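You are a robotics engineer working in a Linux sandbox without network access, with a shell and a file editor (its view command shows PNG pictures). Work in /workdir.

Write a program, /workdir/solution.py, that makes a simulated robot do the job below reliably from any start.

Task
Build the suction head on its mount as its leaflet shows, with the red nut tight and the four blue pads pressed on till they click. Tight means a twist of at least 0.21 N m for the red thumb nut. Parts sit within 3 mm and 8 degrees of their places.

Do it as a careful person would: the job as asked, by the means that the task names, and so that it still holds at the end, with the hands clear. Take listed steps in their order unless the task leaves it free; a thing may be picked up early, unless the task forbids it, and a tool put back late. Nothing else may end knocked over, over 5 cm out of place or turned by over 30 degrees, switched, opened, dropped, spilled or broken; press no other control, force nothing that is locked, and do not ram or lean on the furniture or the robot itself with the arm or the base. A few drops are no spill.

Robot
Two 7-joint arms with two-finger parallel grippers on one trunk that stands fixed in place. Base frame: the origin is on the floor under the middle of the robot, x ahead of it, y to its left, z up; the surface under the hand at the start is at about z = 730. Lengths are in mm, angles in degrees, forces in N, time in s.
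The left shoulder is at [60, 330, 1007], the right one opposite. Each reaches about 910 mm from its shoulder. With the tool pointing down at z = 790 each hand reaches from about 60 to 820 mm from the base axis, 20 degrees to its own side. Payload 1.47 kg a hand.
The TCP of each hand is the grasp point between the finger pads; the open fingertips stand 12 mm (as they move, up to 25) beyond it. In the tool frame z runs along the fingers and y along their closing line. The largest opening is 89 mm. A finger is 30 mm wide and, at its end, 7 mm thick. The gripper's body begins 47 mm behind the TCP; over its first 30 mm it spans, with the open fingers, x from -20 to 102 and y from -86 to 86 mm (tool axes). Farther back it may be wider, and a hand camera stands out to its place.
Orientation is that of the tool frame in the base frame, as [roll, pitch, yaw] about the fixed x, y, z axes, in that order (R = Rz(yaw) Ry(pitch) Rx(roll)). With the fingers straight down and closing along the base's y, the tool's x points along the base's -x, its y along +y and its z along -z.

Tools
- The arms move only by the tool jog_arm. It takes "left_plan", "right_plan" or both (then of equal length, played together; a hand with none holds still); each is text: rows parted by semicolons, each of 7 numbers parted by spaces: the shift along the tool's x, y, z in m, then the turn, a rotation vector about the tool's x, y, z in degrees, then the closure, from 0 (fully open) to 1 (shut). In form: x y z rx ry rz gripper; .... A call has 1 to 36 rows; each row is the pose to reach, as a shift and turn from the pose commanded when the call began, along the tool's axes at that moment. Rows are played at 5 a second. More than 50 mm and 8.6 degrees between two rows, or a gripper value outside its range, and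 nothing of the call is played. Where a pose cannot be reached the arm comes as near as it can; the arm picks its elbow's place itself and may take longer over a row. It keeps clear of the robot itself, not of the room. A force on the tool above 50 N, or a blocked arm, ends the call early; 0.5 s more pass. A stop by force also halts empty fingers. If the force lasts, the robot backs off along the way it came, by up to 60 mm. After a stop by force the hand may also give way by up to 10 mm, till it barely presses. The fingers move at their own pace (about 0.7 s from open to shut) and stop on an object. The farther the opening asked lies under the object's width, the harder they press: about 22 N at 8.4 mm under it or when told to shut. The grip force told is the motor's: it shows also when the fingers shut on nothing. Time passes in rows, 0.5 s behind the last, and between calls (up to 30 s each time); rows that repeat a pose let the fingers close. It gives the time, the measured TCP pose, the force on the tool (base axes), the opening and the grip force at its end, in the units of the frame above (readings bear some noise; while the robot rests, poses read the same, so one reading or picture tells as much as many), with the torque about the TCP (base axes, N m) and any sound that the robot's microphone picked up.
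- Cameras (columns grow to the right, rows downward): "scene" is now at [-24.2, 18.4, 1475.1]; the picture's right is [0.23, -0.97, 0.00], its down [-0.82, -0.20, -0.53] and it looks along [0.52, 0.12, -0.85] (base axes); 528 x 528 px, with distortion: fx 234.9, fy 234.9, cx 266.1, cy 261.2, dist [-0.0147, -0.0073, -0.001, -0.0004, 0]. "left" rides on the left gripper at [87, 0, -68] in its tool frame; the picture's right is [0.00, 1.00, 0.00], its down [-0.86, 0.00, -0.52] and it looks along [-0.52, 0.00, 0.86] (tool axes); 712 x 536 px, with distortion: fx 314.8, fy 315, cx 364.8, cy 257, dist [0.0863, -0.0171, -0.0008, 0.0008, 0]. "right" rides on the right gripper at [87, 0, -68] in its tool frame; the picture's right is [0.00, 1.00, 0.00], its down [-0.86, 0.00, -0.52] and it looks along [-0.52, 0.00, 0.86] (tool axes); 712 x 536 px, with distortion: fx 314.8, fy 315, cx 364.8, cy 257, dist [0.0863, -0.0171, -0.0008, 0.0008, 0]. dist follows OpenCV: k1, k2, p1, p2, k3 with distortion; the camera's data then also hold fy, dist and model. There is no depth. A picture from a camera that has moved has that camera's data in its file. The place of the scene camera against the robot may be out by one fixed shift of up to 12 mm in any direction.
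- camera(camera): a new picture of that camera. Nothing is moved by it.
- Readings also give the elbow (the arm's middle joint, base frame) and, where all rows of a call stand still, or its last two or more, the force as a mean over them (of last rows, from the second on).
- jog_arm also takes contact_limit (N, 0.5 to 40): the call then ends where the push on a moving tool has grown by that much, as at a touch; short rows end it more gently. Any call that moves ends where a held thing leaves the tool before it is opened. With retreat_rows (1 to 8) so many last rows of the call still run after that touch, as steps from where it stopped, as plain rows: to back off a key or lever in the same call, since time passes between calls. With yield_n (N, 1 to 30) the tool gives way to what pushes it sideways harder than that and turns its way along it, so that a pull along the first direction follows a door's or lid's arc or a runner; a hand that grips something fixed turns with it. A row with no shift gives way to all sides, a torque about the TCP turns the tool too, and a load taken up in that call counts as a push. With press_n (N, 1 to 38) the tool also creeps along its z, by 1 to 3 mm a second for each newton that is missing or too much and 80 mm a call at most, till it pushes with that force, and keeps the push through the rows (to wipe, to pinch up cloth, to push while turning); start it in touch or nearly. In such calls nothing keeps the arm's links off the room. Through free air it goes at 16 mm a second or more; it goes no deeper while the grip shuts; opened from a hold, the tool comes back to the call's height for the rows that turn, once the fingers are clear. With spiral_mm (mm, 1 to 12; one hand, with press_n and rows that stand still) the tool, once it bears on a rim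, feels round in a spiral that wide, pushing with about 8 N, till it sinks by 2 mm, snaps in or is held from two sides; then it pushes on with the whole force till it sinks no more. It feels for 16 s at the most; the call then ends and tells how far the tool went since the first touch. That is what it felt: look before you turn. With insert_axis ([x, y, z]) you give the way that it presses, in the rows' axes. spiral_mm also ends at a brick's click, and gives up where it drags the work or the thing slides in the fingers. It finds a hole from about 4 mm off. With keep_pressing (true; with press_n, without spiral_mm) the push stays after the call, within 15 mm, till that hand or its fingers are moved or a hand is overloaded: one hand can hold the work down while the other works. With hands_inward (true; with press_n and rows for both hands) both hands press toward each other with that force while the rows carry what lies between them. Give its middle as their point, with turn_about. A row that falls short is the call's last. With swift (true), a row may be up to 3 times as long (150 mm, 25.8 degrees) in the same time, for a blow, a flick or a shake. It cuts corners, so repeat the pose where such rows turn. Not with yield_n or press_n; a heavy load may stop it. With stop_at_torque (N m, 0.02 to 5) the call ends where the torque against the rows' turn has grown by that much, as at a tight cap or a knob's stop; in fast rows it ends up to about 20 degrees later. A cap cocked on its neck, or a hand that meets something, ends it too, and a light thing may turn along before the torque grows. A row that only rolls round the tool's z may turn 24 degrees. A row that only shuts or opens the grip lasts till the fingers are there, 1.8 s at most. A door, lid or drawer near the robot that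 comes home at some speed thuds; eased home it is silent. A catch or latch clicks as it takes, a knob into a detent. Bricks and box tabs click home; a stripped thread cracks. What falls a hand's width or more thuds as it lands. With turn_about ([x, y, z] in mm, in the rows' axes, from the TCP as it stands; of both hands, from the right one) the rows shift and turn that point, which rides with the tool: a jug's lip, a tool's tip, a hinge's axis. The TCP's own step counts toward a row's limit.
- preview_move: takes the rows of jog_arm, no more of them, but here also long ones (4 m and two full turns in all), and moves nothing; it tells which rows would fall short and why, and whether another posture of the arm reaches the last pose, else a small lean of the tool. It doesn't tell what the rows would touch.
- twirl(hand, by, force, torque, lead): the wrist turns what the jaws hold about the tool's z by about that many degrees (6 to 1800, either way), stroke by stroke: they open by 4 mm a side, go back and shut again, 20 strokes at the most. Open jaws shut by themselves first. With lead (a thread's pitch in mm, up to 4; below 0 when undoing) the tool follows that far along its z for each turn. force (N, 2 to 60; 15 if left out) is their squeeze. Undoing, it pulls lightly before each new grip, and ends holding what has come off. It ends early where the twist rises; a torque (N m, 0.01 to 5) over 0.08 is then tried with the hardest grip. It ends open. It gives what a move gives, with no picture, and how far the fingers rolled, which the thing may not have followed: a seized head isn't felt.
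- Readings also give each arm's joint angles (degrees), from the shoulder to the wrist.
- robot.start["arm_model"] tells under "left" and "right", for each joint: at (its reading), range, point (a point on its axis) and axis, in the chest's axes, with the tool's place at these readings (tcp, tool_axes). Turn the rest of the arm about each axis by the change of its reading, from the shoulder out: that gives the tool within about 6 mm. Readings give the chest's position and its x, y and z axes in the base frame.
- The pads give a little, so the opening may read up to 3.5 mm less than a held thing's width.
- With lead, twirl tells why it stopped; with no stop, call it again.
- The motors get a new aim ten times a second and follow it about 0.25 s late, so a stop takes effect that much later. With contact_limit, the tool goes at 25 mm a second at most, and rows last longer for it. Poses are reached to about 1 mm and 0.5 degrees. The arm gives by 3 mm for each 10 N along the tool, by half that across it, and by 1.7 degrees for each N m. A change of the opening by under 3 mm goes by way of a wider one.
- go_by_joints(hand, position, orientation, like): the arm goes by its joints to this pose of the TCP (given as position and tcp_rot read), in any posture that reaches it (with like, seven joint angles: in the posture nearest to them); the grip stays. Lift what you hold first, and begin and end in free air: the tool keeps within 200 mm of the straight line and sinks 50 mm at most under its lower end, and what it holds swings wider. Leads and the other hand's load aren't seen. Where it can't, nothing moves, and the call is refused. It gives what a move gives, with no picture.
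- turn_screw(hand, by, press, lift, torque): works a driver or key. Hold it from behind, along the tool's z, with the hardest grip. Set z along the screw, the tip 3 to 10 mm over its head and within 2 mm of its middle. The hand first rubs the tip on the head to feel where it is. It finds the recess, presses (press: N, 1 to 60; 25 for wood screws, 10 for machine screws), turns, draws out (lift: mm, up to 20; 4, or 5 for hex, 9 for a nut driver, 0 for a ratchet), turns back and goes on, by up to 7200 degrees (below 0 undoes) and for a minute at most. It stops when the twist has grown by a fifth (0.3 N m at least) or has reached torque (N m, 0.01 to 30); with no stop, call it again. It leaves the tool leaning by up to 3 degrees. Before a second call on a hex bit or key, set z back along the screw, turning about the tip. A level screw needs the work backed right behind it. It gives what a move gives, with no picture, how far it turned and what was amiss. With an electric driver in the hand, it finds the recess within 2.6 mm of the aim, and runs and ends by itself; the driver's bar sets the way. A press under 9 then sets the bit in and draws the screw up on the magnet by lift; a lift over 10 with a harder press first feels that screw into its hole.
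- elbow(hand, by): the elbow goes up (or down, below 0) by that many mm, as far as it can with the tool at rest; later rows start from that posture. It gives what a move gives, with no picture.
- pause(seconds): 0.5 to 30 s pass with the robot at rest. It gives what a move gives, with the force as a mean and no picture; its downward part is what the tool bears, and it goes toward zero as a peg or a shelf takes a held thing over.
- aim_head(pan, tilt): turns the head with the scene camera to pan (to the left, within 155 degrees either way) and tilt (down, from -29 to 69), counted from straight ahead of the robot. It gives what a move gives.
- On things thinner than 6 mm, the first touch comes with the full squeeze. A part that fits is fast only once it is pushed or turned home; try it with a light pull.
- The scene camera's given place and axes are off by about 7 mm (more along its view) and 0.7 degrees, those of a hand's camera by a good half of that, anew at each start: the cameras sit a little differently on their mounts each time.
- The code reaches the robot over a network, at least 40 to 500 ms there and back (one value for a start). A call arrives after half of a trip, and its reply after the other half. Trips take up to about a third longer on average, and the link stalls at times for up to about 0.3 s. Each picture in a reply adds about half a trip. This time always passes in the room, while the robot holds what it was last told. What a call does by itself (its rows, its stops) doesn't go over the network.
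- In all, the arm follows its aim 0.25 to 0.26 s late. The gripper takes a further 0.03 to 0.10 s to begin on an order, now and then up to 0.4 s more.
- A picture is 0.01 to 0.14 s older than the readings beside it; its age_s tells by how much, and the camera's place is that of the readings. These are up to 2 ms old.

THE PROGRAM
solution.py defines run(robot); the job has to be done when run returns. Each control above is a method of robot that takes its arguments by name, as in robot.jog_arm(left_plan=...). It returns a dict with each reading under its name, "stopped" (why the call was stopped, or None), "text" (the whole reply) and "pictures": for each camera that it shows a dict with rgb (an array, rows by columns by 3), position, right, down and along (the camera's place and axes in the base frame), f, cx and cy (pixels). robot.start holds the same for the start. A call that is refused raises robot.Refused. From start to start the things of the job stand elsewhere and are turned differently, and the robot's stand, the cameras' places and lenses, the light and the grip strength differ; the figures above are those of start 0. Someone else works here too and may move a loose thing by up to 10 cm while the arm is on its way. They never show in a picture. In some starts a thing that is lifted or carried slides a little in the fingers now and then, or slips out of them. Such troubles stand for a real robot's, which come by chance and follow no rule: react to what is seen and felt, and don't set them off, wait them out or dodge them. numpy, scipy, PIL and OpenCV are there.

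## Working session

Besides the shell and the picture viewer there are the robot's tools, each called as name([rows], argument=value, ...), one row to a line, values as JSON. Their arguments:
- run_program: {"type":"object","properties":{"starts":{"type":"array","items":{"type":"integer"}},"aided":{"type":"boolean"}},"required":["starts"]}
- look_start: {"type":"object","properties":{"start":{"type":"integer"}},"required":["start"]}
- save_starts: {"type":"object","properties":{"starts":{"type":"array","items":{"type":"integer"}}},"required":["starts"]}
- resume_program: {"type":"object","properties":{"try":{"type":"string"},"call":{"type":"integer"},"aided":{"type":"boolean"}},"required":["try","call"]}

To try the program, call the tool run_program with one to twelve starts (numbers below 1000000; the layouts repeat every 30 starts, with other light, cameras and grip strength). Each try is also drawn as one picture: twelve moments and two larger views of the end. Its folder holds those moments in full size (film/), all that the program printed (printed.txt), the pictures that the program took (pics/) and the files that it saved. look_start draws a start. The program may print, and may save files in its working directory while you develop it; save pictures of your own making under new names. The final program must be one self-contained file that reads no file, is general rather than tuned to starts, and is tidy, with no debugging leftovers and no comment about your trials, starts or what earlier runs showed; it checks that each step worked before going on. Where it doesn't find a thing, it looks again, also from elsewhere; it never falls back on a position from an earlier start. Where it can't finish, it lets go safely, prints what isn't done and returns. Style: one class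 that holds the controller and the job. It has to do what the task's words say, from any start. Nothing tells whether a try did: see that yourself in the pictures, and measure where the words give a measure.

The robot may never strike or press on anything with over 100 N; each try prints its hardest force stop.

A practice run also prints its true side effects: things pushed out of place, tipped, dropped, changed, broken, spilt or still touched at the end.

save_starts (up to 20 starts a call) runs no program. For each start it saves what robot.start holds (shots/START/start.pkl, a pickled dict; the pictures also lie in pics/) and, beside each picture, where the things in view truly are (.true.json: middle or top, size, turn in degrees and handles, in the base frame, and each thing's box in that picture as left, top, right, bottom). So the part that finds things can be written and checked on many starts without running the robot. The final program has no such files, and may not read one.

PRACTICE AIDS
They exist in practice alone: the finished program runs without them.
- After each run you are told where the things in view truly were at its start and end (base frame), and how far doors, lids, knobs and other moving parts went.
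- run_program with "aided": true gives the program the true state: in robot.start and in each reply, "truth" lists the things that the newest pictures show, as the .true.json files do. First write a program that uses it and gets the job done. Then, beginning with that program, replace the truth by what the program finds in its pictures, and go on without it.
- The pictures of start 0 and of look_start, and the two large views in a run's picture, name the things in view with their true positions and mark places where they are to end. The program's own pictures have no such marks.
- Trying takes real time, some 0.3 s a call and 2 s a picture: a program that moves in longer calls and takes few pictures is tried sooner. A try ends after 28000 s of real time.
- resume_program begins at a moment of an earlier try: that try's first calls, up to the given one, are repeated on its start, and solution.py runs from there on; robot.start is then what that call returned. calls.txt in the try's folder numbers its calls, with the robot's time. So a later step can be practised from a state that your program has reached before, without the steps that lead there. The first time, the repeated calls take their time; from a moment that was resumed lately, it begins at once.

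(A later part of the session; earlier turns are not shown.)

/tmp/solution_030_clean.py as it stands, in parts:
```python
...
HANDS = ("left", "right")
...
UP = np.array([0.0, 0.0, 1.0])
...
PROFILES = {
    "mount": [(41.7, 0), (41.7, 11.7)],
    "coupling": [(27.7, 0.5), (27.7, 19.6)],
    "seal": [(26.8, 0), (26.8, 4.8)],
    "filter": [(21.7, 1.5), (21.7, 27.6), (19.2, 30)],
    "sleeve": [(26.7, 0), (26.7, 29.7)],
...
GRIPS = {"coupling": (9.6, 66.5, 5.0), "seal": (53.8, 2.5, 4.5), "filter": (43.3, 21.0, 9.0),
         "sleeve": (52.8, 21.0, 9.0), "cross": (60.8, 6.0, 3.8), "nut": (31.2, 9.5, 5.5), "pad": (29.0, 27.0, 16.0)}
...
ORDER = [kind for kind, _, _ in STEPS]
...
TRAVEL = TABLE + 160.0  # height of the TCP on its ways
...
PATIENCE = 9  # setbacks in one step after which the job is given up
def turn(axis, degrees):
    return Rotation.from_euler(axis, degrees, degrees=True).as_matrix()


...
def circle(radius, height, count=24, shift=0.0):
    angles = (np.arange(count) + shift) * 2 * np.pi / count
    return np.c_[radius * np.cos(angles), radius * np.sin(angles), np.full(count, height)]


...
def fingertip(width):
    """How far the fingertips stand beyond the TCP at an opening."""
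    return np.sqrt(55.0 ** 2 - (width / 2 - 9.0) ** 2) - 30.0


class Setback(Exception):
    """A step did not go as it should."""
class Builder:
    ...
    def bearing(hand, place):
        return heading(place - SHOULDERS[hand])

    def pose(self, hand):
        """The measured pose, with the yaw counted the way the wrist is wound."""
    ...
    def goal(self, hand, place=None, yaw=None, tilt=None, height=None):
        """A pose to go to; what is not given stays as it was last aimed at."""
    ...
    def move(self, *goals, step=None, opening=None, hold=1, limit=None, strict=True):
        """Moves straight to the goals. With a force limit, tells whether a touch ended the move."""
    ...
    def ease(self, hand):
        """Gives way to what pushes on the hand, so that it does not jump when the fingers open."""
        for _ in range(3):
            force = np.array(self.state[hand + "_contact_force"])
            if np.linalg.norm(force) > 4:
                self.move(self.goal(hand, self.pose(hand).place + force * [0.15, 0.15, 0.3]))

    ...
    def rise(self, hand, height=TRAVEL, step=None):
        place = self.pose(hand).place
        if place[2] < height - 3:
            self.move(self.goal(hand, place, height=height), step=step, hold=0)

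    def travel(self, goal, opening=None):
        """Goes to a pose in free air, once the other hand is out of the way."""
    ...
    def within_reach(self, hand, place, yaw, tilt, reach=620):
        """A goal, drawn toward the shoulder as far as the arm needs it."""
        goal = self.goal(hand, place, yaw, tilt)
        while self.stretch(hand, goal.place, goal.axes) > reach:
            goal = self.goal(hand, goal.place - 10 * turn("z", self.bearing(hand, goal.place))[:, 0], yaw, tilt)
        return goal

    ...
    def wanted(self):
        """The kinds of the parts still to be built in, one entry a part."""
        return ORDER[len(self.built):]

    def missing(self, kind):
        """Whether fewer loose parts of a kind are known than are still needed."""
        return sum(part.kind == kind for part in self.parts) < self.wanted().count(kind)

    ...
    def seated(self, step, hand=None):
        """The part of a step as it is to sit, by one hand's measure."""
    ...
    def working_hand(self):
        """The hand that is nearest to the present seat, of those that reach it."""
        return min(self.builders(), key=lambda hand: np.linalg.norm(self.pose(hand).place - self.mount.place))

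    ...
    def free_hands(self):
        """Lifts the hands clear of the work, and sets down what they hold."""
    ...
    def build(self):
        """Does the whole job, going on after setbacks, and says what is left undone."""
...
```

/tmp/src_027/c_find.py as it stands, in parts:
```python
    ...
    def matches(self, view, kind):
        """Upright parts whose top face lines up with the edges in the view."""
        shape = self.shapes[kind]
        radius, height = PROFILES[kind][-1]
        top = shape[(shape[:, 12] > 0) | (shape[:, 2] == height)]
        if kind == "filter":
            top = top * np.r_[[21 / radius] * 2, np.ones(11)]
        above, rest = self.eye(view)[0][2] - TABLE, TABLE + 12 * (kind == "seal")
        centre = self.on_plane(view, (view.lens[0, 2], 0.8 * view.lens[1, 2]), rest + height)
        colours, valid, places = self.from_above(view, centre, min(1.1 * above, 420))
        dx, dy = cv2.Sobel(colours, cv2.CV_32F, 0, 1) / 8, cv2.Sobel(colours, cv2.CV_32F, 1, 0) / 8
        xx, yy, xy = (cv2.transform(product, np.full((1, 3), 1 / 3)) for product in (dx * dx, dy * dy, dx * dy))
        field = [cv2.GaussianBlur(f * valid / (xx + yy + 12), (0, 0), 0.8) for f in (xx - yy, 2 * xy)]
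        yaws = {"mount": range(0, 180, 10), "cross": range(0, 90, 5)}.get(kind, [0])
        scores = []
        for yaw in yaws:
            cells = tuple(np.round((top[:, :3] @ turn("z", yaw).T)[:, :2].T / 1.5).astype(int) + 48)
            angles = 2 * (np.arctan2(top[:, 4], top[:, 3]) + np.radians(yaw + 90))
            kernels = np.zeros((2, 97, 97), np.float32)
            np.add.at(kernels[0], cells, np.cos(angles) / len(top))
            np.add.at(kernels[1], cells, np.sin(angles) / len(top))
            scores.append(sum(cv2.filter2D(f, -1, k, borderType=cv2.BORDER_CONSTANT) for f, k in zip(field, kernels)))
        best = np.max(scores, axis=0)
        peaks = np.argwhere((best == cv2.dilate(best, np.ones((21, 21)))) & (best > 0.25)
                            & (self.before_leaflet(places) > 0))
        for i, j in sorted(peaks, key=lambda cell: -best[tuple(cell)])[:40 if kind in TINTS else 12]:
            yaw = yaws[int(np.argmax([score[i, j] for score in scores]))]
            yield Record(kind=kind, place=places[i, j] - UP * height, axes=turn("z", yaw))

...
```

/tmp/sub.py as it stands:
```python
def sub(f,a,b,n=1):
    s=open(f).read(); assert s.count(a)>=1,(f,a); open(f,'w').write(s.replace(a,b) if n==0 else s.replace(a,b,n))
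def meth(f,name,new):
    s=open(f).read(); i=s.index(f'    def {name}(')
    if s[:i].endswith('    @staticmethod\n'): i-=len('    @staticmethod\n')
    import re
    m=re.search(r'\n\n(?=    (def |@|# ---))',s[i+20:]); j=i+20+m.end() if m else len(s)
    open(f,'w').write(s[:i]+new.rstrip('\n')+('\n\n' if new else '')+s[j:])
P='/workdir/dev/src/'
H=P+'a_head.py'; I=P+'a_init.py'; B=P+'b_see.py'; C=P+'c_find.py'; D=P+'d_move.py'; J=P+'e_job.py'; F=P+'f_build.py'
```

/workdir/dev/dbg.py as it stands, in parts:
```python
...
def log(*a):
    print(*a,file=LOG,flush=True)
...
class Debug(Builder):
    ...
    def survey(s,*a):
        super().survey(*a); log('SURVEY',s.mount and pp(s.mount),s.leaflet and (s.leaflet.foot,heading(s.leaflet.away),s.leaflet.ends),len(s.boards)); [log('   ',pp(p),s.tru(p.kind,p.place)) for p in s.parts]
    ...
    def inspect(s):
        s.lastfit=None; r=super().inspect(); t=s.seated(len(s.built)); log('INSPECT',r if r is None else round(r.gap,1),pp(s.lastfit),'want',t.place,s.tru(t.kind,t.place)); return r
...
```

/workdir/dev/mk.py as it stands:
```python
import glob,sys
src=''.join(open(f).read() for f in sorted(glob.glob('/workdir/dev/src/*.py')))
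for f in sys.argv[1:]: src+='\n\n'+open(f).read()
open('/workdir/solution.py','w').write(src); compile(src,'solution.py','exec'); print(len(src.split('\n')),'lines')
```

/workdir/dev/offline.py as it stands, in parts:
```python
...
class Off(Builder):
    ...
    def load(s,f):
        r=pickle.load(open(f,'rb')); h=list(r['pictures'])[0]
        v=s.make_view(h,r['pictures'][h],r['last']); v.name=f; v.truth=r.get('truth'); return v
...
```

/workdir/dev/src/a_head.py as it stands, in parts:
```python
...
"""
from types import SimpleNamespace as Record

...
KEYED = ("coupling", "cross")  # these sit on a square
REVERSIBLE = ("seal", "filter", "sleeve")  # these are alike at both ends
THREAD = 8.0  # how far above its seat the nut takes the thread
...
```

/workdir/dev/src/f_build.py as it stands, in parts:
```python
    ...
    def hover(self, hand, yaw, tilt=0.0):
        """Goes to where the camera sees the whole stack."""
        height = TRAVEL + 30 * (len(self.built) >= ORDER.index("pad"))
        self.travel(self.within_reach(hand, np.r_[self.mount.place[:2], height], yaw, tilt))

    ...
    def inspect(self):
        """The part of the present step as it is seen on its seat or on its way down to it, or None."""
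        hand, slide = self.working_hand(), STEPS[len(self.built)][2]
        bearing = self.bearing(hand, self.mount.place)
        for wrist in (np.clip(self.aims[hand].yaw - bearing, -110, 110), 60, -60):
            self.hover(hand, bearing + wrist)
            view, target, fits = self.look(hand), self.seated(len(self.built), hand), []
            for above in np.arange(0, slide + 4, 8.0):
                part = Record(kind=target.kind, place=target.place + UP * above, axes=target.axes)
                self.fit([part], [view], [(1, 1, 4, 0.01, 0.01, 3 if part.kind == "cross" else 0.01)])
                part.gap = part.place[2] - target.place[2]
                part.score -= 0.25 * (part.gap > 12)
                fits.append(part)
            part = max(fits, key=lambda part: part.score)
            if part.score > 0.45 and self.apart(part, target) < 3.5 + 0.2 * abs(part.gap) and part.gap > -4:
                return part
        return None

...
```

View /tmp/a.png

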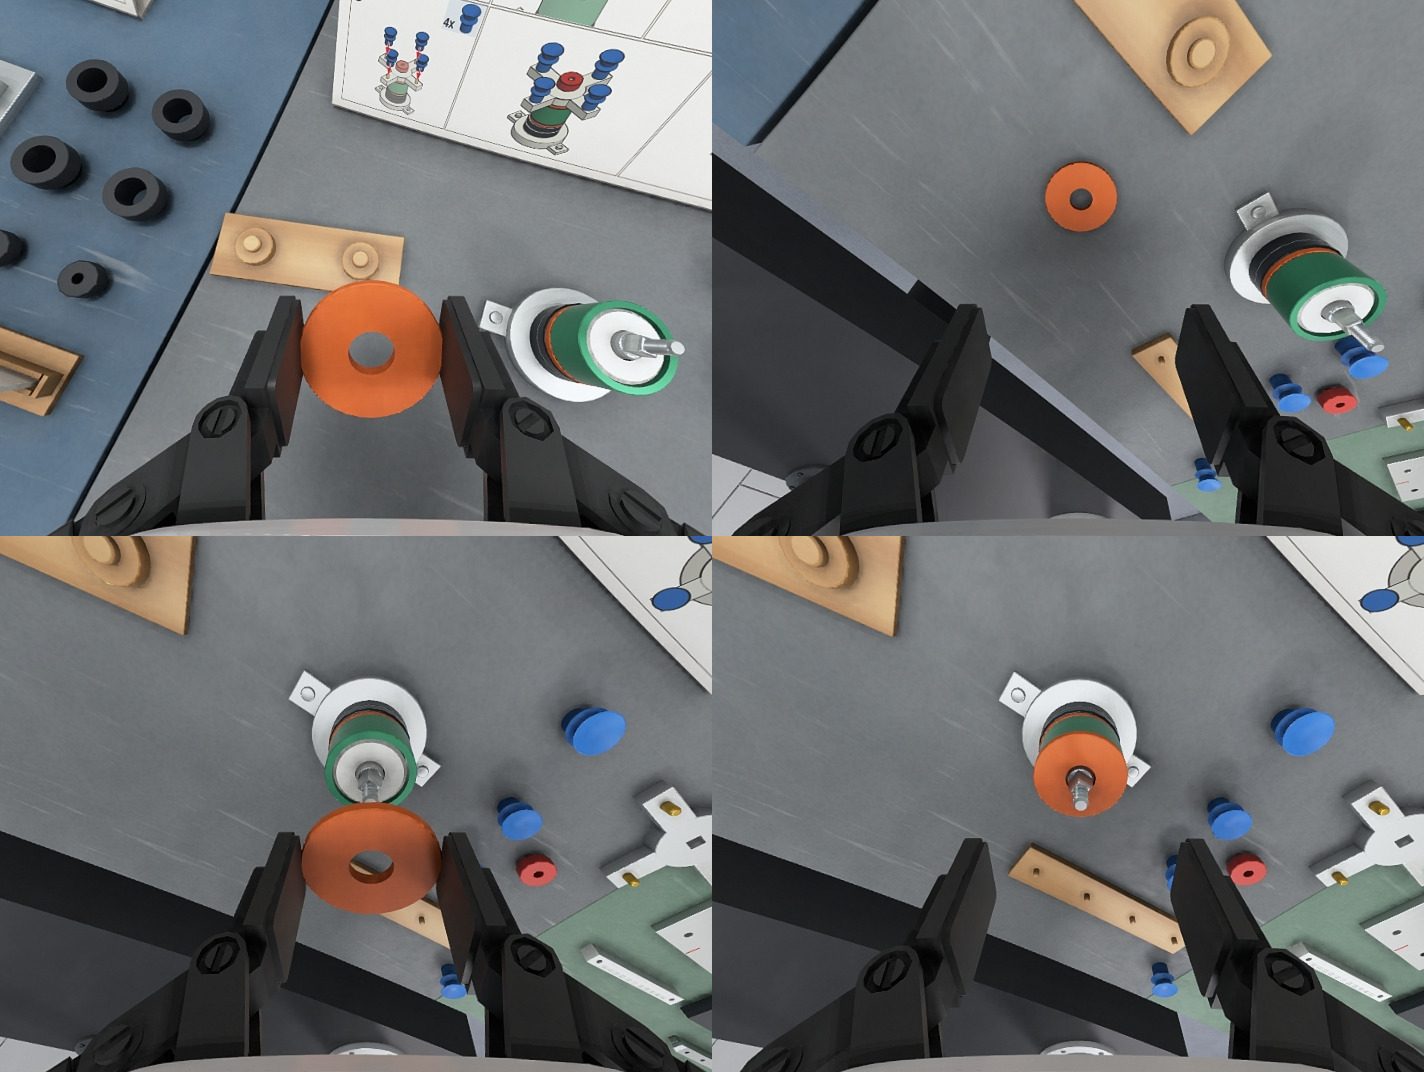

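```bash
cd /workdir; cat > /tmp/pic.py <<'E'
import glob,re,cv2,numpy as np,sys
def pics(run):
    fs=sorted(glob.glob(f'/workdir/runs/{run}/pics/*.png'),key=lambda p:int(p.split('/')[-1].split('_')[0]))
    fs=[f for f in fs if not f.split('/')[-1].startswith('000')]
    ns=[int(l.split()[0]) for l in open(f'/workdir/runs/{run}/log.txt') if re.match(r'\d+ camera',l)]
    if len(fs)!=len(ns): print('count',len(fs),len(ns))
    return dict(zip(ns[::-1],fs[::-1]))
if __name__=='__main__':
    m=pics(sys.argv[1]); ims=[cv2.imread(m[int(n)]) for n in sys.argv[2:]]
    for im,n in zip(ims,sys.argv[2:]): cv2.putText(im,n,(5,25),0,.9,(0,255,255),2)
    ims+=[ims[0]*0]*(len(ims)%2)
    cv2.imwrite('/tmp/a.png',np.vstack([np.hstack(ims[i:i+2]) for i in range(0,len(ims),2)]))
E
python3 /tmp/pic.py 031_start312 336 352 354 356; cat dev/offline.py | head -40
```

```text
import sys,pickle,glob,importlib.util,numpy as np,cv2
sys.path.insert(0,'/workdir/dev')
from mont import mont
np.set_printoptions(precision=2,suppress=True,linewidth=190)
src=open('/workdir/dev/src/a_head.py').read()+'class Builder:\n'+''.join(open(f).read() for f in sorted(glob.glob('/workdir/dev/src/[b-c]_*.py')))
exec(compile(src,'src','exec'))
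class Off(Builder):
    def __init__(s,err=None):
        s.shapes=s.make_shapes(); s.leaflet=None; s.parts=[]; s.decoys=[]; s.mount=None; s.built=[]
        s.cameras={h:Record(given=Rotation.from_euler('xyz',[-31.13,0,90],degrees=True).as_matrix(),place=np.array([86.6,0,-67.3]),error=np.zeros(7)) for h in HANDS}
        if err:
            for h,e in err.items(): s.cameras[h].error=np.r_[e[:3],np.radians(e[3:]),0]
    def load(s,f):
        r=pickle.load(open(f,'rb')); h=list(r['pictures'])[0]
        v=s.make_view(h,r['pictures'][h],r['last']); v.name=f; v.truth=r.get('truth'); return v
    def draw(s,v,parts,half=None,k=3):
        im=np.ascontiguousarray(v.image[...,::-1].astype(np.uint8))
        o=np.zeros(2)
        if half:
            p=parts[0]; c=s.project(v,(p.place+p.axes[:,2]*PROFILES[p.kind][-1][1]/2)[None])[0].round(); o=c-half
            im=cv2.getRectSubPix(im,(2*half+1,2*half+1),tuple(c))
        im=cv2.resize(im,None,fx=k,fy=k,interpolation=cv2.INTER_CUBIC)
        for p in parts:
            P,uv,n,_,_=s.outline(v,p)
            if len(P)==0: continue
            e,ok=s.find_edges(v,p.kind,uv,n,2)
            for q,a,b in zip(uv,e,ok): cv2.circle(im,tuple(((q-o+.5)*k*16).astype(int).tolist()),20,(0,255,0) if b and abs(a)<1 else (255,0,255),-1,cv2.LINE_AA,4)
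        return im[::-1,::-1]
CAM0={'left':[0.58,-3.77,0.54,0.11,0.13,-0.09],'right':[2.93,1.29,-6.39,-0.13,0.13,-0.17]}
def part(kind,place,yaw=0): return Record(kind=kind,place=np.array(place,float),axes=turn('z',yaw))
KIT=['coupling','seal','filter','sleeve','cross','nut','pad']
import os
def shot(run,n):
    """(Off, view) of camera call n of a try"""
    d=f'/workdir/runs/{run}'
    ns=sorted(int(os.path.basename(f)[1:-4]) for f in glob.glob(d+'/v*.pkl'))
    pics=sorted((f for f in glob.glob(d+'/pics/*.png') if not os.path.basename(f).startswith('000') and 'scene' not in f),key=lambda f:int(os.path.basename(f).split('_')[0]))
    r=pickle.load(open(f'{d}/v{n:03d}.pkl','rb')); h=list(r['pictures'])[0]; f=pics[len(pics)-len(ns)+ns.index(n)]; assert h in f,(f,h)
    o=Off(); o.cameras={k:Record(**c) for k,c in r['cams'].items()}
    for k in o.cameras: o.cameras[k].error=r['err'][k]
```

View /tmp/a.png

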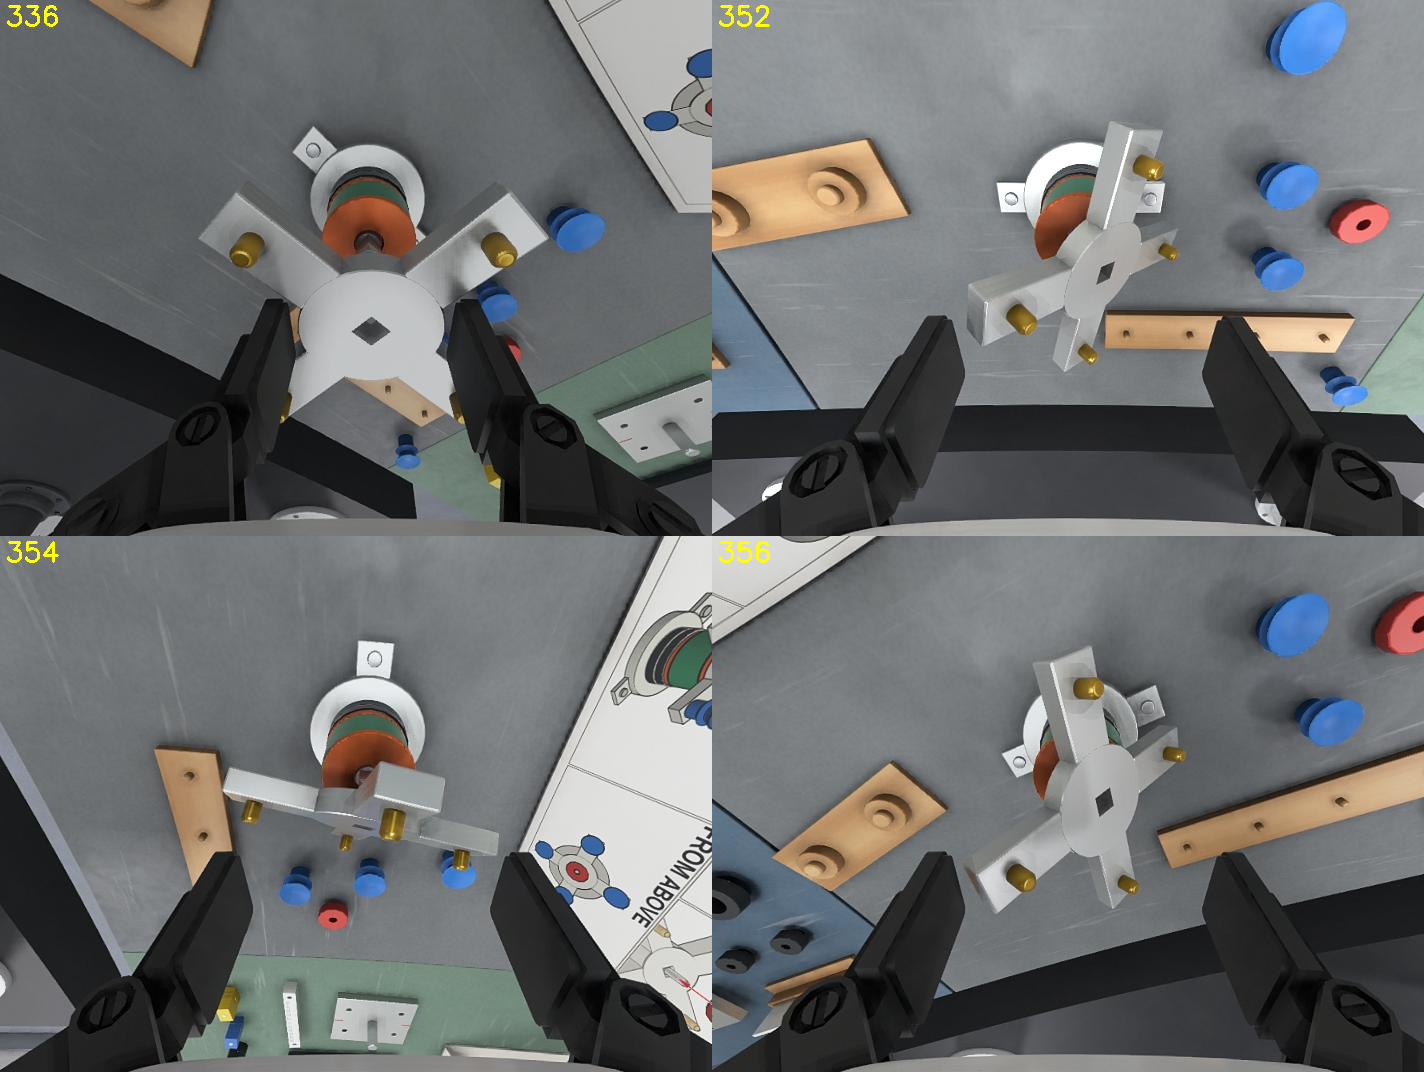

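```bash
cd /workdir; grep -v '^[0-9]* jog' runs/031_start324/log.txt | sed -n 25,75p | cut -c1-230; echo ======; grep -n -B4 -A16 'TEST dropped nut' runs/031_start309/log.txt | cut -c1-200; python3 - <<'E'
import pickle,glob
for f in sorted(glob.glob('/workdir/runs/031_start309/v*.pkl')):
    n=int(f[-7:-4])
    if n<280: continue
    v=pickle.load(open(f,'rb')); T=v['truth']; T=T['things'] if isinstance(T,dict) else T
    x=[(t['centre'],t['tilt']) for t in T if 'red thumb' in t['name']]
    if x: print(n,x)
    if n>400: break
E
```

```text
24 camera left
26 camera left
28 camera left
30 camera left
32 camera left
CALIB left [-2.66  1.45 -5.89] [ 0.   -0.26 -0.07] [0.03] mount [495.1   77.96 729.98] yaw 90.0 lean 0.0 s0.97
STEP 0 coupling t 106.1
35 camera left
   seen ['sleeve 601,41,730 0.99', 'coupling 605,141,730 0.96', 'pad 285,-85,730 0.97', 'pad 491,155,730 0.96']
CONFIRM True coupling [604.47 140.57 729.86] yaw 0.2 lean 0.0 s0.92 -> coupling [604.83 140.64 729.85] yaw 0.2 lean 0.0 s0.92 [([604.0, 141.0, 773.0], 102.0, 0)] 11
## t151 step0 Setback: TEST dropped coupling at [ 48.  27. 161.]
54 camera left
55 camera right
57 camera left
58 camera right
60 camera left
61 camera right
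SURVEY mount [495.1   77.96 729.98] yaw 90.0 lean 0.0 s0.97 (array([688.35,  80.06, 730.01]), np.float64(-2.0), (np.float64(-255.0), np.float64(185.0))) 289
    seal [321.38 182.44 745.8 ] yaw -0.0 lean 0.0 s1.00 [([322.0, 182.0, 748.0], -78.0, 0)]
    cross [ 497.21 -152.87  730.01] yaw 72.6 lean 0.0 s1.00 [([497.0, -153.0, 741.0], 73.0, 0)]
    pad [433.05 149.13 730.  ] yaw -0.0 lean 0.0 s1.00 [([433.0, 150.0, 743.0], 20.0, 0)]
    pad [285.04 -85.12 730.  ] yaw -0.0 lean 0.0 s0.98 [([285.0, -85.0, 743.0], -65.0, 0)]
    pad [397.01  54.78 730.  ] yaw 0.0 lean 0.0 s0.98 [([397.0, 55.0, 743.0], 167.0, 0)]
    pad [491.42 155.3  730.  ] yaw -0.0 lean 0.0 s0.98 [([491.0, 155.0, 743.0], -71.0, 0)]
    nut [493.87 346.69 730.  ] yaw -0.0 lean 0.0 s0.98 [([494.0, 346.0, 737.0], -81.0, 0)]
    sleeve [600.87  41.31 730.  ] yaw -0.0 lean 0.0 s0.98 [([601.0, 41.0, 745.0], 136.0, 0)]
    filter [518.46 277.49 730.  ] yaw -0.0 lean 0.0 s0.94 [([518.0, 277.0, 745.0], -104.0, 0)]
    seal [302.95 270.57 745.8 ] yaw -0.0 lean 0.0 s0.92 [([303.0, 270.0, 748.0], -78.0, 0)]
    coupling [668.75 142.81 760.56] yaw -58.0 lean 110.2 s0.73 [([673.0, 184.0, 748.0], 46.0, 110)]
STEP 0 coupling t 162.7
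64 camera left
   seen ['pad 433,150,730 1.00', 'nut 494,347,730 0.99', 'pad 491,155,730 0.98', 'pad 285,-85,730 0.97', 'pad 397,55,730 0.97', 'filter 518,278,730 0.90']
CONFIRM True pad [397.01  54.78 730.  ] yaw 0.0 lean 0.0 s0.98 -> pad [397.17  54.67 730.  ] yaw -0.0 lean 0.0 s0.98 [([397.0, 55.0, 743.0], 167.0, 0)] 11
71 camera left
HOLD pad [-0.15 -0.   35.83] -> [-0.69  0.24 36.43] tilt -0.5 score 0.93 mid [396.21  54.91 868.39] [([397.0, 55.0, 869.0], 167.0, 0)]
SETDOWN pad [305.56  98.04 730.  ] yaw -5.0 lean 0.0 s-1.00
## t225 step0 Setback: the coupling cannot be gripped where it is
82 camera left
83 camera right
85 camera left
86 camera right
88 camera left
89 camera right
SURVEY mount [495.1   77.96 729.98] yaw 90.0 lean 0.0 s0.97 (array([688.35,  80.06, 730.01]), np.float64(-2.0), (np.float64(-255.0), np.float64(185.0))) 308
    seal [321.63 182.48 745.8 ] yaw -0.0 lean 0.0 s1.00 [([322.0, 182.0, 748.0], -78.0, 0)]
    cross [ 497.23 -152.35  730.01] yaw 72.6 lean 0.0 s1.00 [([497.0, -153.0, 741.0], 73.0, 0)]
    nut [493.96 346.53 730.  ] yaw -0.0 lean 0.0 s1.00 [([494.0, 346.0, 737.0], -81.0, 0)]
    pad [432.93 149.67 730.  ] yaw 0.0 lean 0.0 s1.00 [([433.0, 150.0, 743.0], 20.0, 0)]
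    pad [285.38 -84.92 730.  ] yaw -0.0 lean 0.0 s0.98 [([285.0, -85.0, 743.0], -65.0, 0)]
    pad [491.28 155.37 730.  ] yaw -0.0 lean 0.0 s0.98 [([491.0, 155.0, 743.0], -71.0, 0)]
    pad [306.1   97.57 730.  ] yaw -0.0 lean 0.0 s0.98 [([306.0, 98.0, 743.0], 161.0, 0)]
======
398-282 jog r t645.3 at [358.5, 196.1, 809.3] err [1.7 0.  0.3] y60 t0 j7 -18.5 F [1.0, -0.1, 0.5] w 31.5
399-283 jog r t647.2 at [357.1, 196.7, 891.2] err [-1.4  0.6  0.8] y60 t0 j7 -15.1 F [-0.3, 0.2, -1.0] w 31.5
400-284 jog r t649.4 at [439.1, 139.4, 890.2] err [ 0.1  0.7 -0.7] y60 t-11 j7 -23.2 F [-1.0, -1.2, 0.4] w 31.5
401-285 jog r t651.2 at [401.7, 83.9, 889.7] err [-0.2 -2.3 -0.5] y60 t-11 j7 -23.8 F [-0.3, 0.0, 0.0] w 51.7 heard: thud, thud
402:## t651 step6 Setback: TEST dropped nut at [-156.  111.  160.]
403-286 jog r t652.4 at [401.5, 85.2, 929.6] err [-0.2  1.3 -0.8] y60 t-11 j7 -22.9 F [0.2, -0.3, 0.3] w 51.7
404-287 jog l t656.0 at [319.7, 176.7, 1010.5] err [-0.3  1.7  0.3] y-0 t17 j7 23.0 F [-0.3, 0.3, -1.1] w 89.0
405-287 jog r t656.0 at [321.9, -175.8, 1011.7] err [ 1.9 -0.8  1.3] y0 t17 j7 63.7 F [-0.3, -0.1, 0.0] w 88.7
406-288 camera left
407-289 camera right
408-290 jog l t659.1 at [459.3, 174.7, 1009.2] err [-0.7 -0.3 -1. ] y0 t17 j7 20.5 F [-0.6, 0.1, 0.4] w 89.0
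409-290 jog r t659.1 at [458.5, -174.0, 1011.5] err [-1.5  1.   1.1] y0 t17 j7 51.3 F [-0.2, -0.9, 0.2] w 88.7
410-291 camera left
411-292 camera right
412-293 jog l t662.1 at [600.8, 174.3, 1013.5] err [ 0.8 -0.7  3.3] y0 t24 j7 25.9 F [-0.1, 0.4, -0.6] w 89.0
413-293 jog r t662.1 at [600.1, -176.5, 1010.5] err [ 0.1 -1.5  0.1] y-0 t24 j7 21.6 F [-0.3, -0.7, 0.1] w 88.7
414-294 camera left
415-295 camera right
416-SURVEY mount [595.02  28.27 729.93] yaw 90.0 lean 0.0 s0.98 (array([776.81,  28.67, 730.01]), np.float64(-6.000000000000001), (np.float64(-225.0), np.float64(195.0))) 345
417-    pad [ 449.55 -175.19  730.  ] yaw 0.0 lean 0.0 s1.00 [([454.0, -167.0, 751.0], 31.0, 0)]
418-    pad [377.21 117.93 730.  ] yaw 0.0 lean 0.0 s1.00 [([377.0, 118.0, 743.0], 110.0, 0)]
288 [([54.0, 166.0, 61.0], 90)]
289 [([54.0, 166.0, 61.0], 90)]
291 [([54.0, 166.0, 61.0], 90)]
292 [([54.0, 166.0, 61.0], 90)]
294 [([54.0, 166.0, 61.0], 90)]
295 [([54.0, 166.0, 61.0], 90)]
298 [([54.0, 166.0, 61.0], 90)]
300 [([54.0, 166.0, 61.0], 90)]
302 [([54.0, 166.0, 61.0], 90)]
305 [([54.0, 166.0, 61.0], 90)]
306 [([54.0, 166.0, 61.0], 90)]
308 [([54.0, 166.0, 61.0], 90)]
309 [([54.0, 166.0, 61.0], 90)]
311 [([54.0, 166.0, 61.0], 90)]
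312 [([54.0, 166.0, 61.0], 90)]
314 [([54.0, 166.0, 61.0], 90)]
315 [([54.0, 166.0, 61.0], 90)]
317 [([54.0, 166.0, 61.0], 90)]
318 [([54.0, 166.0, 61.0], 90)]
320 [([54.0, 166.0, 61.0], 90)]
321 [([54.0, 166.0, 61.0], 90)]
323 [([54.0, 166.0, 61.0], 90)]
324 [([54.0, 166.0, 61.0], 90)]
326 [([54.0, 166.0, 61.0], 90)]
327 [([54.0, 166.0, 61.0], 90)]
329 [([54.0, 166.0, 61.0], 90)]
330 [([54.0, 166.0, 61.0], 90)]
332 [([54.0, 166.0, 61.0], 90)]
333 [([54.0, 166.0, 61.0], 90)]
335 [([54.0, 166.0, 61.0], 90)]
336 [([54.0, 166.0, 61.0], 90)]
338 [([54.0, 166.0, 61.0], 90)]
339 [([54.0, 166.0, 61.0], 90)]
342 [([54.0, 166.0, 61.0], 90)]
344 [([54.0, 166.0, 61.0], 90)]
346 [([54.0, 166.0, 61.0], 90)]
349 [([54.0, 166.0, 61.0], 90)]
350 [([54.0, 166.0, 61.0], 90)]
352 [([54.0, 166.0, 61.0], 90)]
353 [([54.0, 166.0, 61.0], 90)]
355 [([54.0, 166.0, 61.0], 90)]
356 [([54.0, 166.0, 61.0], 90)]
358 [([54.0, 166.0, 61.0], 90)]
359 [([54.0, 166.0, 61.0], 90)]
361 [([54.0, 166.0, 61.0], 90)]
362 [([54.0, 166.0, 61.0], 90)]
364 [([54.0, 166.0, 61.0], 90)]
365 [([54.0, 166.0, 61.0], 90)]
367 [([54.0, 166.0, 61.0], 90)]
368 [([54.0, 166.0, 61.0], 90)]
370 [([54.0, 166.0, 61.0], 90)]
371 [([54.0, 166.0, 61.0], 90)]
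373 [([54.0, 166.0, 61.0], 90)]
374 [([54.0, 166.0, 61.0], 90)]
376 [([54.0, 166.0, 61.0], 90)]
377 [([54.0, 166.0, 61.0], 90)]
379 [([54.0, 166.0, 61.0], 90)]
380 [([54.0, 166.0, 61.0], 90)]
382 [([54.0, 166.0, 61.0], 90)]
383 [([54.0, 166.0, 61.0], 90)]
386 [([54.0, 166.0, 61.0], 90)]
388 [([54.0, 166.0, 61.0], 90)]
390 [([54.0, 166.0, 61.0], 90)]
393 [([54.0, 166.0, 61.0], 90)]
394 [([54.0, 166.0, 61.0], 90)]
396 [([54.0, 166.0, 61.0], 90)]
397 [([54.0, 166.0, 61.0], 90)]
399 [([54.0, 166.0, 61.0], 90)]
400 [([54.0, 166.0, 61.0], 90)]
402 [([54.0, 166.0, 61.0], 90)]
```

```bash
cd /workdir; cat dev/t_unwind.py; grep -n -i 'left the tool' runs/031_start312/calls.txt | cut -c1-200; head -5 runs/031_start312/calls.txt | cut -c1-200; awk '/ 70[0-9]\.[0-9]| 71[0-9]\.[0-9]/' runs/031_start312/calls.txt | cut -c1-120; grep -B12 -A3 'slipped' runs/026_start282/log.txt | cut -c1-200 | head -40
```

```text
def run(robot):
    np.set_printoptions(precision=0,suppress=True,linewidth=200)
    b=Builder.__new__(Builder); b.robot=robot; b.state=robot.start
    b.cameras={h:Record(error=np.zeros(7)) for h in HANDS}; b.aims={h:b.pose(h) for h in HANDS}; b.openings={h:89 for h in HANDS}; b.held=None; b.clicked=False; b.blocked=[]
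    for h in HANDS:
        print(h,b.state[h+'_position'],b.state[h+'_joint angles'])
        for place in (np.array(b.state[h+'_position']),b.parking(h).place,b.parking(h).place+UP*80,b.parking(h).place+[100,0,100]):
            g=b.goal(h,place,b.bearing(h,place),0)
            t=b.state['t']
            try:
                b.state=robot.go_by_joints(hand=h,position=[float(x) for x in place],orientation=[float(x) for x in Rotation.from_matrix(g.axes).as_euler('xyz',degrees=True)],like=[-15,-20,-10,130,-4,70,3])
                print(place,'OK',b.state['t']-t,b.state[h+'_position'],b.state[h+'_joint angles'],b.state['stopped'],[l for l in b.state['text'].split('\n') if not l.startswith(('left_','right_','chest','head','t:'))]); break
            except robot.Refused as e: print(place,'refused',e)
1 7.6 s jog_arm
2 7.8 s camera
3 8.1 s camera
4 10.2 s jog_arm
5 10.4 s camera
335 703.5 s jog_arm
336 703.6 s camera
337 706.4 s jog_arm
338 707.9 s jog_arm
339 709.1 s jog_arm
340 710.2 s jog_arm
341 713.5 s jog_arm
342 713.7 s camera
343 713.9 s camera
344 716.1 s jog_arm
345 716.2 s camera
346 716.5 s camera
347 718.6 s jog_arm
348 718.8 s camera
349 719.1 s camera
178 jog r t391.4 at [466.0, 49.0, 758.7] err [ 0.4 -0.9 -0.6] y120 t0 j7 -64.2 F [0.1, 0.4, -1.3] w 71.7 lim6
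179 jog r t392.4 at [466.0, 50.5, 757.6] err [ 0.4  0.6 -0.2] y120 t0 j7 -63.7 F [-0.7, -0.9, 0.1] w 71.7 lim6
180 jog r t393.5 at [466.0, 49.3, 757.7] err [ 0.4 -0.6 -0.1] y120 t0 j7 -63.8 F [-0.9, 0.3, -0.4] w 71.7 lim6
181 jog r t395.0 at [466.0, 49.3, 757.6] err [ 0.   0.  -0.1] y120 t0 j7 -63.8 F [-0.8, 0.7, -0.1] w 51.4
182 jog r t396.9 at [465.5, 49.6, 808.1] err [-0.1 -0.3  0.3] y120 t0 j7 -65.7 F [-0.9, 0.2, -0.7] w 51.4
183 jog r t398.4 at [464.9, 50.3, 890.7] err [-0.6  0.7  0.9] y120 t0 j7 -69.0 F [0.4, 0.3, -0.3] w 51.4
184 jog r t402.9 at [496.0, -21.1, 889.1] err [ 1.   0.6 -0.7] y30 t0 j7 8.6 F [0.5, -0.2, -0.3] w 51.4
185 camera right
HOLD seal [ 0.73 -0.   19.77] -> [ 1.7   0.01 20.78] tilt 0.7 score 0.70 mid [497.47 -20.2  870.88] [([495.0, -21.0, 867.0], 45.0, 174)]
186 jog r t406.3 at [492.1, -23.4, 838.6] err [-1.4 -0.8  0.3] y30 t0 j7 10.0 F [0.0, -0.5, 0.2] w 51.4 lim6
187 jog r t407.4 at [493.0, -22.2, 838.3] err [-0.5  0.4  1.5] y30 t0 j7 10.1 F [0.6, 0.1, 0.1] w 51.4 lim6 stopped in row 2 (right hand): the force on the tool changed by as much as was asked; the co
188 jog r t409.3 at [495.8, -26.5, 832.7] err [ 2.3 -3.9 20.4] y30 t0 j7 10.9 F [1.8, -4.5, 1.3] w 30.1 lim4 stopped in row 6 (right hand): the force on the tool changed by as much as was asked; the c
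## t409 step4 Setback: the seal slipped out of the fingers
189 jog r t411.2 at [493.6, -21.9, 831.6] err [-2.2  4.6 -1.1] y30 t0 j7 8.6 F [-0.2, -0.6, -0.2] w 38.4
190 jog r t413.1 at [492.4, -22.6, 891.5] err [-1.2 -0.7  1.7] y30 t0 j7 8.7 F [-0.5, -0.5, 0.0] w 38.4
191 jog r t414.2 at [491.8, -23.8, 928.9] err [-0.6 -1.2 -0.9] y30 t0 j7 8.2 F [-0.4, 0.3, 0.1] w 38.4
```

```bash
cd /workdir; rm -rf /tmp/src_030; cp -r dev/src /tmp/src_030; python3 - <<'E'
exec(open('/tmp/sub.py').read())
sub(H,'''REVERSIBLE =''','''RINGS = ("seal", "filter", "sleeve", "cross")  # these go over the post
REVERSIBLE =''')
sub(F,'''        height = TRAVEL + 30 * (len(self.built) >= ORDER.index("pad"))
        self.travel(self.within_reach(hand, np.r_[self.mount.place[:2], height], yaw, tilt))''',
'''        tall = self.wanted()[0] == "pad" or not (self.held or self.placed)
        self.travel(self.within_reach(hand, np.r_[self.mount.place[:2], TRAVEL + 30 * tall], yaw, tilt))''')
sub(F,'''            for above in np.arange(0, slide + 4, 8.0):
                part = Record(kind=target.kind, place=target.place + UP * above, axes=target.axes)
''','''            twists = range(0, 90, 6) if target.kind == "cross" and not self.placed else [0]
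            for above, twist in product(np.arange(0, slide + 4, 8.0), twists):
                part = Record(kind=target.kind, place=target.place + UP * above, axes=turn("z", twist) @ target.axes)
''')
sub(H,'from types import','from itertools import product\nfrom types import')
sub(C,'for product in (dx * dx, dy * dy, dx * dy))','for term in (dx * dx, dy * dy, dx * dy))')
sub(C,'cv2.transform(product,','cv2.transform(term,')
meth(F,'recover','''    def level(self):
        """Presses lightly round the post, so that a ring that hangs askew on it comes level and slides down."""
        hand = self.working_hand()
        ring = self.seated(len(self.built), hand)
        opening = GRIPS[ring.kind][0] - 17
        top = ring.place + UP * (PROFILES[ring.kind][-1][1] + fingertip(opening) + 3)
        for wrist in (-45, 45):
            self.travel(self.goal(hand, top, self.bearing(hand, top) + wrist, 0, height=TRAVEL + 30), opening=opening)
            self.move(self.goal(hand, top), step=3, limit=5)
            self.ease(hand)
            self.rise(hand, TRAVEL + 30, step=10)

    def recover(self):
        """Finds out how things stand after a setback."""
        kind = self.wanted()[0]
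        self.free_hands()
        if self.placed and self.inspect():
            return
        self.survey()
        self.clicked &= self.placed
        self.placed = self.missing(kind) and (self.placed or self.inspect() is not None)
        if kind in RINGS and self.missing(kind) and not self.placed:
            self.level()
            self.placed = self.inspect() is not None
''')
E
cat > dev/t_resume.py <<'E'
class Resumed(Debug):
    def __init__(s,robot,f,upto):
        super().__init__(robot); r=pickle.load(open(f,'rb'))
        s.cameras={k:Record(**c) for k,c in r['cams'].items()}
        for k,v in r['mem'].items(): setattr(s,k,v)
        s.held=None; s.aims={h:s.pose(h) for h in HANDS}; s.openings={h:s.state[h+'_grip_width'] for h in HANDS}
        s.area=cv2.convexHull(np.array([p.place[:2]+d for p in [s.mount,*s.parts] for d in circle(80,0,6)[:,:2]],np.float32)); s.first=True; s.upto=upto
    def build_step(s):
        if s.first: s.first=False; raise Setback('resumed')
        if len(s.built)>=s.upto: raise RuntimeError('enough')
        super().build_step()
def run(robot):
    global PATIENCE; PATIENCE=4
    b=Resumed(robot,SAVED,UPTO)
    try: b.build()
    except Exception: log('## CRASH',traceback.format_exc()[-300:])
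    print(''.join(l[:200]+('' if len(l)<=200 else '\n') for l in open('log.txt') if l.startswith(('##','INS','HOLD','  File')) or 'Error' in l))
E
python3 - <<'E'
import base64
d=open('/workdir/runs/031_start312/v336.pkl','rb').read()
open('/tmp/saved.py','w').write(f"import base64\nopen('saved.pkl','wb').write(base64.b64decode({base64.b64encode(d)!r}))\nSAVED='saved.pkl'; UPTO=6\n")
E
python3 dev/mk.py dev/dbg.py /tmp/saved.py dev/t_resume.py
```

```text
1510 lines
```

resume_program(try="031_start312", call=337, aided=true)

```text
start 312: the program ran to its end; ended at 1113 s after 175 calls; force stops 0; side effects: none; picture: runs/032_start312/film.png
truly, at the start (base frame, mm): black coupling middle [554.0, 140.0, 773.0], turned 92.0 degrees; orange seal middle [383.0, 204.0, 748.0], turned -87.0 degrees; orange seal middle [387.0, 114.0, 748.0], turned -87.0 degrees; white filter middle [468.0, 168.0, 745.0], turned 58.0 degrees; green filter sleeve middle [364.0, 25.0, 745.0], turned -80.0 degrees; silver cross middle [574.0, -297.0, 741.0], turned 83.0 degrees; red thumb nut middle [543.0, 9.0, 737.0], turned 44.0 degrees; blue suction pad middle [302.0, -281.0, 743.0], turned 93.0 degrees; blue suction pad middle [510.0, -158.0, 743.0], turned -111.0 degrees; blue suction pad middle [587.0, -139.0, 743.0], turned -25.0 degrees; blue suction pad middle [441.0, -175.0, 743.0], turned -94.0 degrees; pad board middle [360.0, -157.0, 737.0], turned -90.0 degrees; seal board middle [385.0, 159.0, 741.0], turned -87.0 degrees; slide table middle [540.0, -447.0, 748.0], turned -93.0 degrees; white scale bar middle [430.0, -442.0, 737.0], turned -88.0 degrees; yellow limit sensor middle [350.0, -400.0, 743.0], turned -84.0 degrees
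truly, at the end (base frame, mm): black coupling middle [495.0, -21.0, 785.0], turned -89.0 degrees; orange seal middle [496.0, -21.0, 799.0], turned -59.0 degrees; orange seal middle [495.0, -22.0, 764.0], turned -42.0 degrees; green filter sleeve middle [495.0, -22.0, 782.0], turned -98.0 degrees; silver cross middle [474.0, -96.0, 778.0], turned 76.0 degrees; red thumb nut middle [477.0, -225.0, 737.0], turned -10.0 degrees; blue suction pad middle [302.0, -281.0, 743.0], turned 93.0 degrees; blue suction pad middle [510.0, -158.0, 743.0], turned -111.0 degrees; blue suction pad middle [587.0, -139.0, 743.0], turned -25.0 degrees; blue suction pad middle [441.0, -175.0, 743.0], turned -94.0 degrees; blue limit sensor middle [350.0, -474.0, 743.0], turned -96.0 degrees; black grip middle [345.0, -547.0, 743.0], turned 90.0 degrees; black thumb nut middle [410.0, 427.0, 737.0], turned 90.0 degrees; dock sign middle [335.0, 390.0, 757.0], turned -90.0 degrees; white scale bar middle [430.0, -442.0, 737.0], turned -88.0 degrees; black holder ring middle [488.0, 427.0, 740.0], turned 90.0 degrees
## t706 step5 Setback: resumed
INSPECT None cross [495.4  -20.68 802.59] yaw 166.9 lean 0.0 s0.29 want [494.9  -21.92 801.7 ] [([494.0, -33.0, 832.0], 74.0, 45)]
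INSPECT None cross [494.99 -20.2  802.34] yaw 96.5 lean 0.0 s0.26 want [494.9  -21.92 801.7 ] [([474.0, -95.0, 778.0], 76.0, 36)]
## t832 step5 Setback: no cross was found
INSPECT None cross [494.99 -21.85 809.17] yaw 109.2 lean 0.0 s0.25 want [494.9  -21.92 801.7 ] [([474.0, -95.0, 778.0], 76.0, 36)]
INSPECT None cross [494.81 -22.16 827.84] yaw 173.9 lean 0.0 s-0.13 want [494.9  -21.92 801.7 ] [([474.0, -95.0, 778.0], 76.0, 36)]
## t969 step5 Setback: no cross was found
INSPECT None cross [495.07 -21.94 800.47] yaw 96.1 lean 0.0 s0.23 want [494.9  -21.92 801.7 ] [([474.0, -95.0, 778.0], 76.0, 36)]
INSPECT None cross [494.93 -19.99 801.91] yaw 96.3 lean 0.0 s0.25 want [494.9  -21.92 801.7 ] [([474.0, -96.0, 778.0], 76.0, 36)]
## t1095 step5 Setback: no cross was found
## t1113 step5 Not done: cross, nut, pad, pad, pad, pad
```

```bash
cd /workdir; sed -n 18,62p runs/032_start312/log.txt | cut -c1-210; python3 /tmp/pic.py 032_start312 $(grep -B3 -m2 INSPECT runs/032_start312/log.txt | grep camera | cut -d' ' -f1 | tr '\n' ' ')
```

```text
    pad [ 301.44 -281.39  730.  ] yaw -0.0 lean 0.0 s1.00 [([302.0, -281.0, 743.0], 93.0, 0)]
    pad [ 587.23 -139.42  730.  ] yaw -0.0 lean 0.0 s1.00 [([587.0, -139.0, 743.0], -25.0, 0)]
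    pad [ 440.93 -175.43  730.  ] yaw 0.0 lean 0.0 s1.00 [([441.0, -175.0, 743.0], -94.0, 0)]
    pad [ 509.57 -159.    730.  ] yaw 0.0 lean 0.0 s1.00 [([510.0, -158.0, 743.0], -111.0, 0)]
    nut [ 476.83 -224.95  730.  ] yaw 0.0 lean 0.0 s0.95 [([477.0, -225.0, 737.0], -10.0, 0)]
13 jog l t732.5 at [398.3, 494.9, 1006.9] err [-1.7 -0.1 -0.2] y26 t0 j7 10.3 F [-0.9, -0.4, -0.1] w 88.7
14 jog r t735.0 at [495.6, -21.0, 921.1] err [0.7 0.9 1.1] y-0 t0 j7 4.4 F [0.1, 0.3, 0.0] w 88.8
15 camera right
16 jog r t740.3 at [495.3, -22.2, 919.4] err [ 0.4 -0.3 -0.6] y95 t0 j7 -81.8 F [-0.4, 0.5, -0.8] w 88.8
17 camera right
18 jog r t746.3 at [495.1, -22.2, 920.0] err [ 0.2 -0.3 -0. ] y-25 t0 j7 26.7 F [0.5, 0.6, -0.3] w 88.8
19 camera right
INSPECT None cross [495.4  -20.68 802.59] yaw 166.9 lean 0.0 s0.29 want [494.9  -21.92 801.7 ] [([494.0, -33.0, 832.0], 74.0, 45)]
20 jog r t748.8 at [495.3, -22.3, 920.6] err [ 0.4 -0.4  0.6] y-10 t0 j7 13.4 F [0.2, 0.4, 0.0] w 43.3
21 jog r t751.3 at [495.3, -21.5, 900.2] err [ 0.4  0.4 60.3] y-10 t0 j7 12.7 F [0.1, 0.0, -0.2] w 43.3 lim5 stopped in row 9 (right hand): the force on the tool changed by as much as was asked; the commanded p
22 jog r t752.4 at [494.6, -21.4, 920.6] err [-0.7  0.1  0.6] y-10 t0 j7 13.3 F [0.2, -0.7, -0.7] w 43.3
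23 jog r t756.9 at [495.4, -23.0, 919.6] err [ 0.5 -1.1 -0.4] y80 t0 j7 -67.9 F [0.0, -0.3, 0.2] w 43.3
24 jog r t763.2 at [494.8, -21.3, 840.1] err [-0.1  0.6  0.2] y80 t0 j7 -72.2 F [-0.1, -0.8, 0.0] w 43.3 lim5
25 jog r t765.5 at [494.7, -20.7, 920.6] err [-0.1  0.6  0.6] y80 t0 j7 -67.2 F [0.5, -0.1, -0.3] w 43.3
26 jog r t766.7 at [495.3, -21.9, 920.0] err [ 0.4  0.  -0. ] y80 t0 j7 -67.9 F [0.4, -0.2, -0.7] w 43.3
27 camera right
28 jog r t769.0 at [494.6, -21.7, 920.3] err [-0.3  0.2  0.3] y95 t0 j7 -81.4 F [0.0, 0.8, -0.5] w 43.3
29 camera right
30 jog r t775.1 at [494.8, -21.9, 919.0] err [-0.1  0.  -1. ] y-25 t0 j7 27.1 F [-0.2, 0.4, 1.3] w 43.3
31 camera right
INSPECT None cross [494.99 -20.2  802.34] yaw 96.5 lean 0.0 s0.26 want [494.9  -21.92 801.7 ] [([474.0, -95.0, 778.0], 76.0, 36)]
STEP 5 cross t 775.1
32 jog r t777.1 at [494.8, -22.1, 930.3] err [ 0.  -0.2  0.3] y-25 t0 j7 27.5 F [-0.4, 0.4, -0.2] w 43.3
33 jog l t780.4 at [320.2, 175.2, 1009.5] err [ 0.2  0.2 -0.6] y-0 t17 j7 34.5 F [-0.8, -0.5, 0.0] w 88.7
33 jog r t780.4 at [320.8, -175.8, 1010.2] err [ 0.8 -0.8  0.2] y0 t17 j7 -3.9 F [-0.4, -0.2, 0.4] w 88.2
34 camera left
35 camera right
36 jog l t783.0 at [459.8, 175.6, 1011.2] err [-0.2  0.6  1.1] y0 t17 j7 27.7 F [-0.6, 0.1, 0.1] w 88.7
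36 jog r t783.0 at [461.3, -175.2, 1009.1] err [ 1.3 -0.2 -0.9] y0 t17 j7 -8.0 F [-0.2, -0.6, 0.3] w 88.2
37 camera left
38 camera right
39 jog l t785.6 at [600.5, 175.0, 1009.5] err [ 0.5  0.  -0.6] y0 t24 j7 25.5 F [0.5, -0.8, 0.5] w 88.7
39 jog r t785.6 at [599.1, -175.0, 1011.1] err [-0.9  0.   1.1] y-0 t24 j7 -6.2 F [-0.5, -0.7, 0.0] w 88.2
40 camera left
41 camera right
SURVEY mount [494.9  -21.92 729.88] yaw 90.0 lean 0.0 s0.98 (array([644.26, -23.37, 729.99]), np.float64(2.0), (np.float64(-180.0), np.float64(255.0))) 349
    pad [ 440.85 -175.37  730.  ] yaw 0.0 lean 0.0 s1.00 [([441.0, -175.0, 743.0], -94.0, 0)]
    pad [ 509.74 -158.64  730.  ] yaw -0.0 lean 0.0 s1.00 [([510.0, -158.0, 743.0], -111.0, 0)]
    pad [ 586.86 -139.48  730.  ] yaw -0.0 lean 0.0 s1.00 [([587.0, -139.0, 743.0], -25.0, 0)]
    pad [ 301.38 -281.08  730.  ] yaw -0.0 lean 0.0 s0.99 [([302.0, -281.0, 743.0], 93.0, 0)]
count 92 90
```

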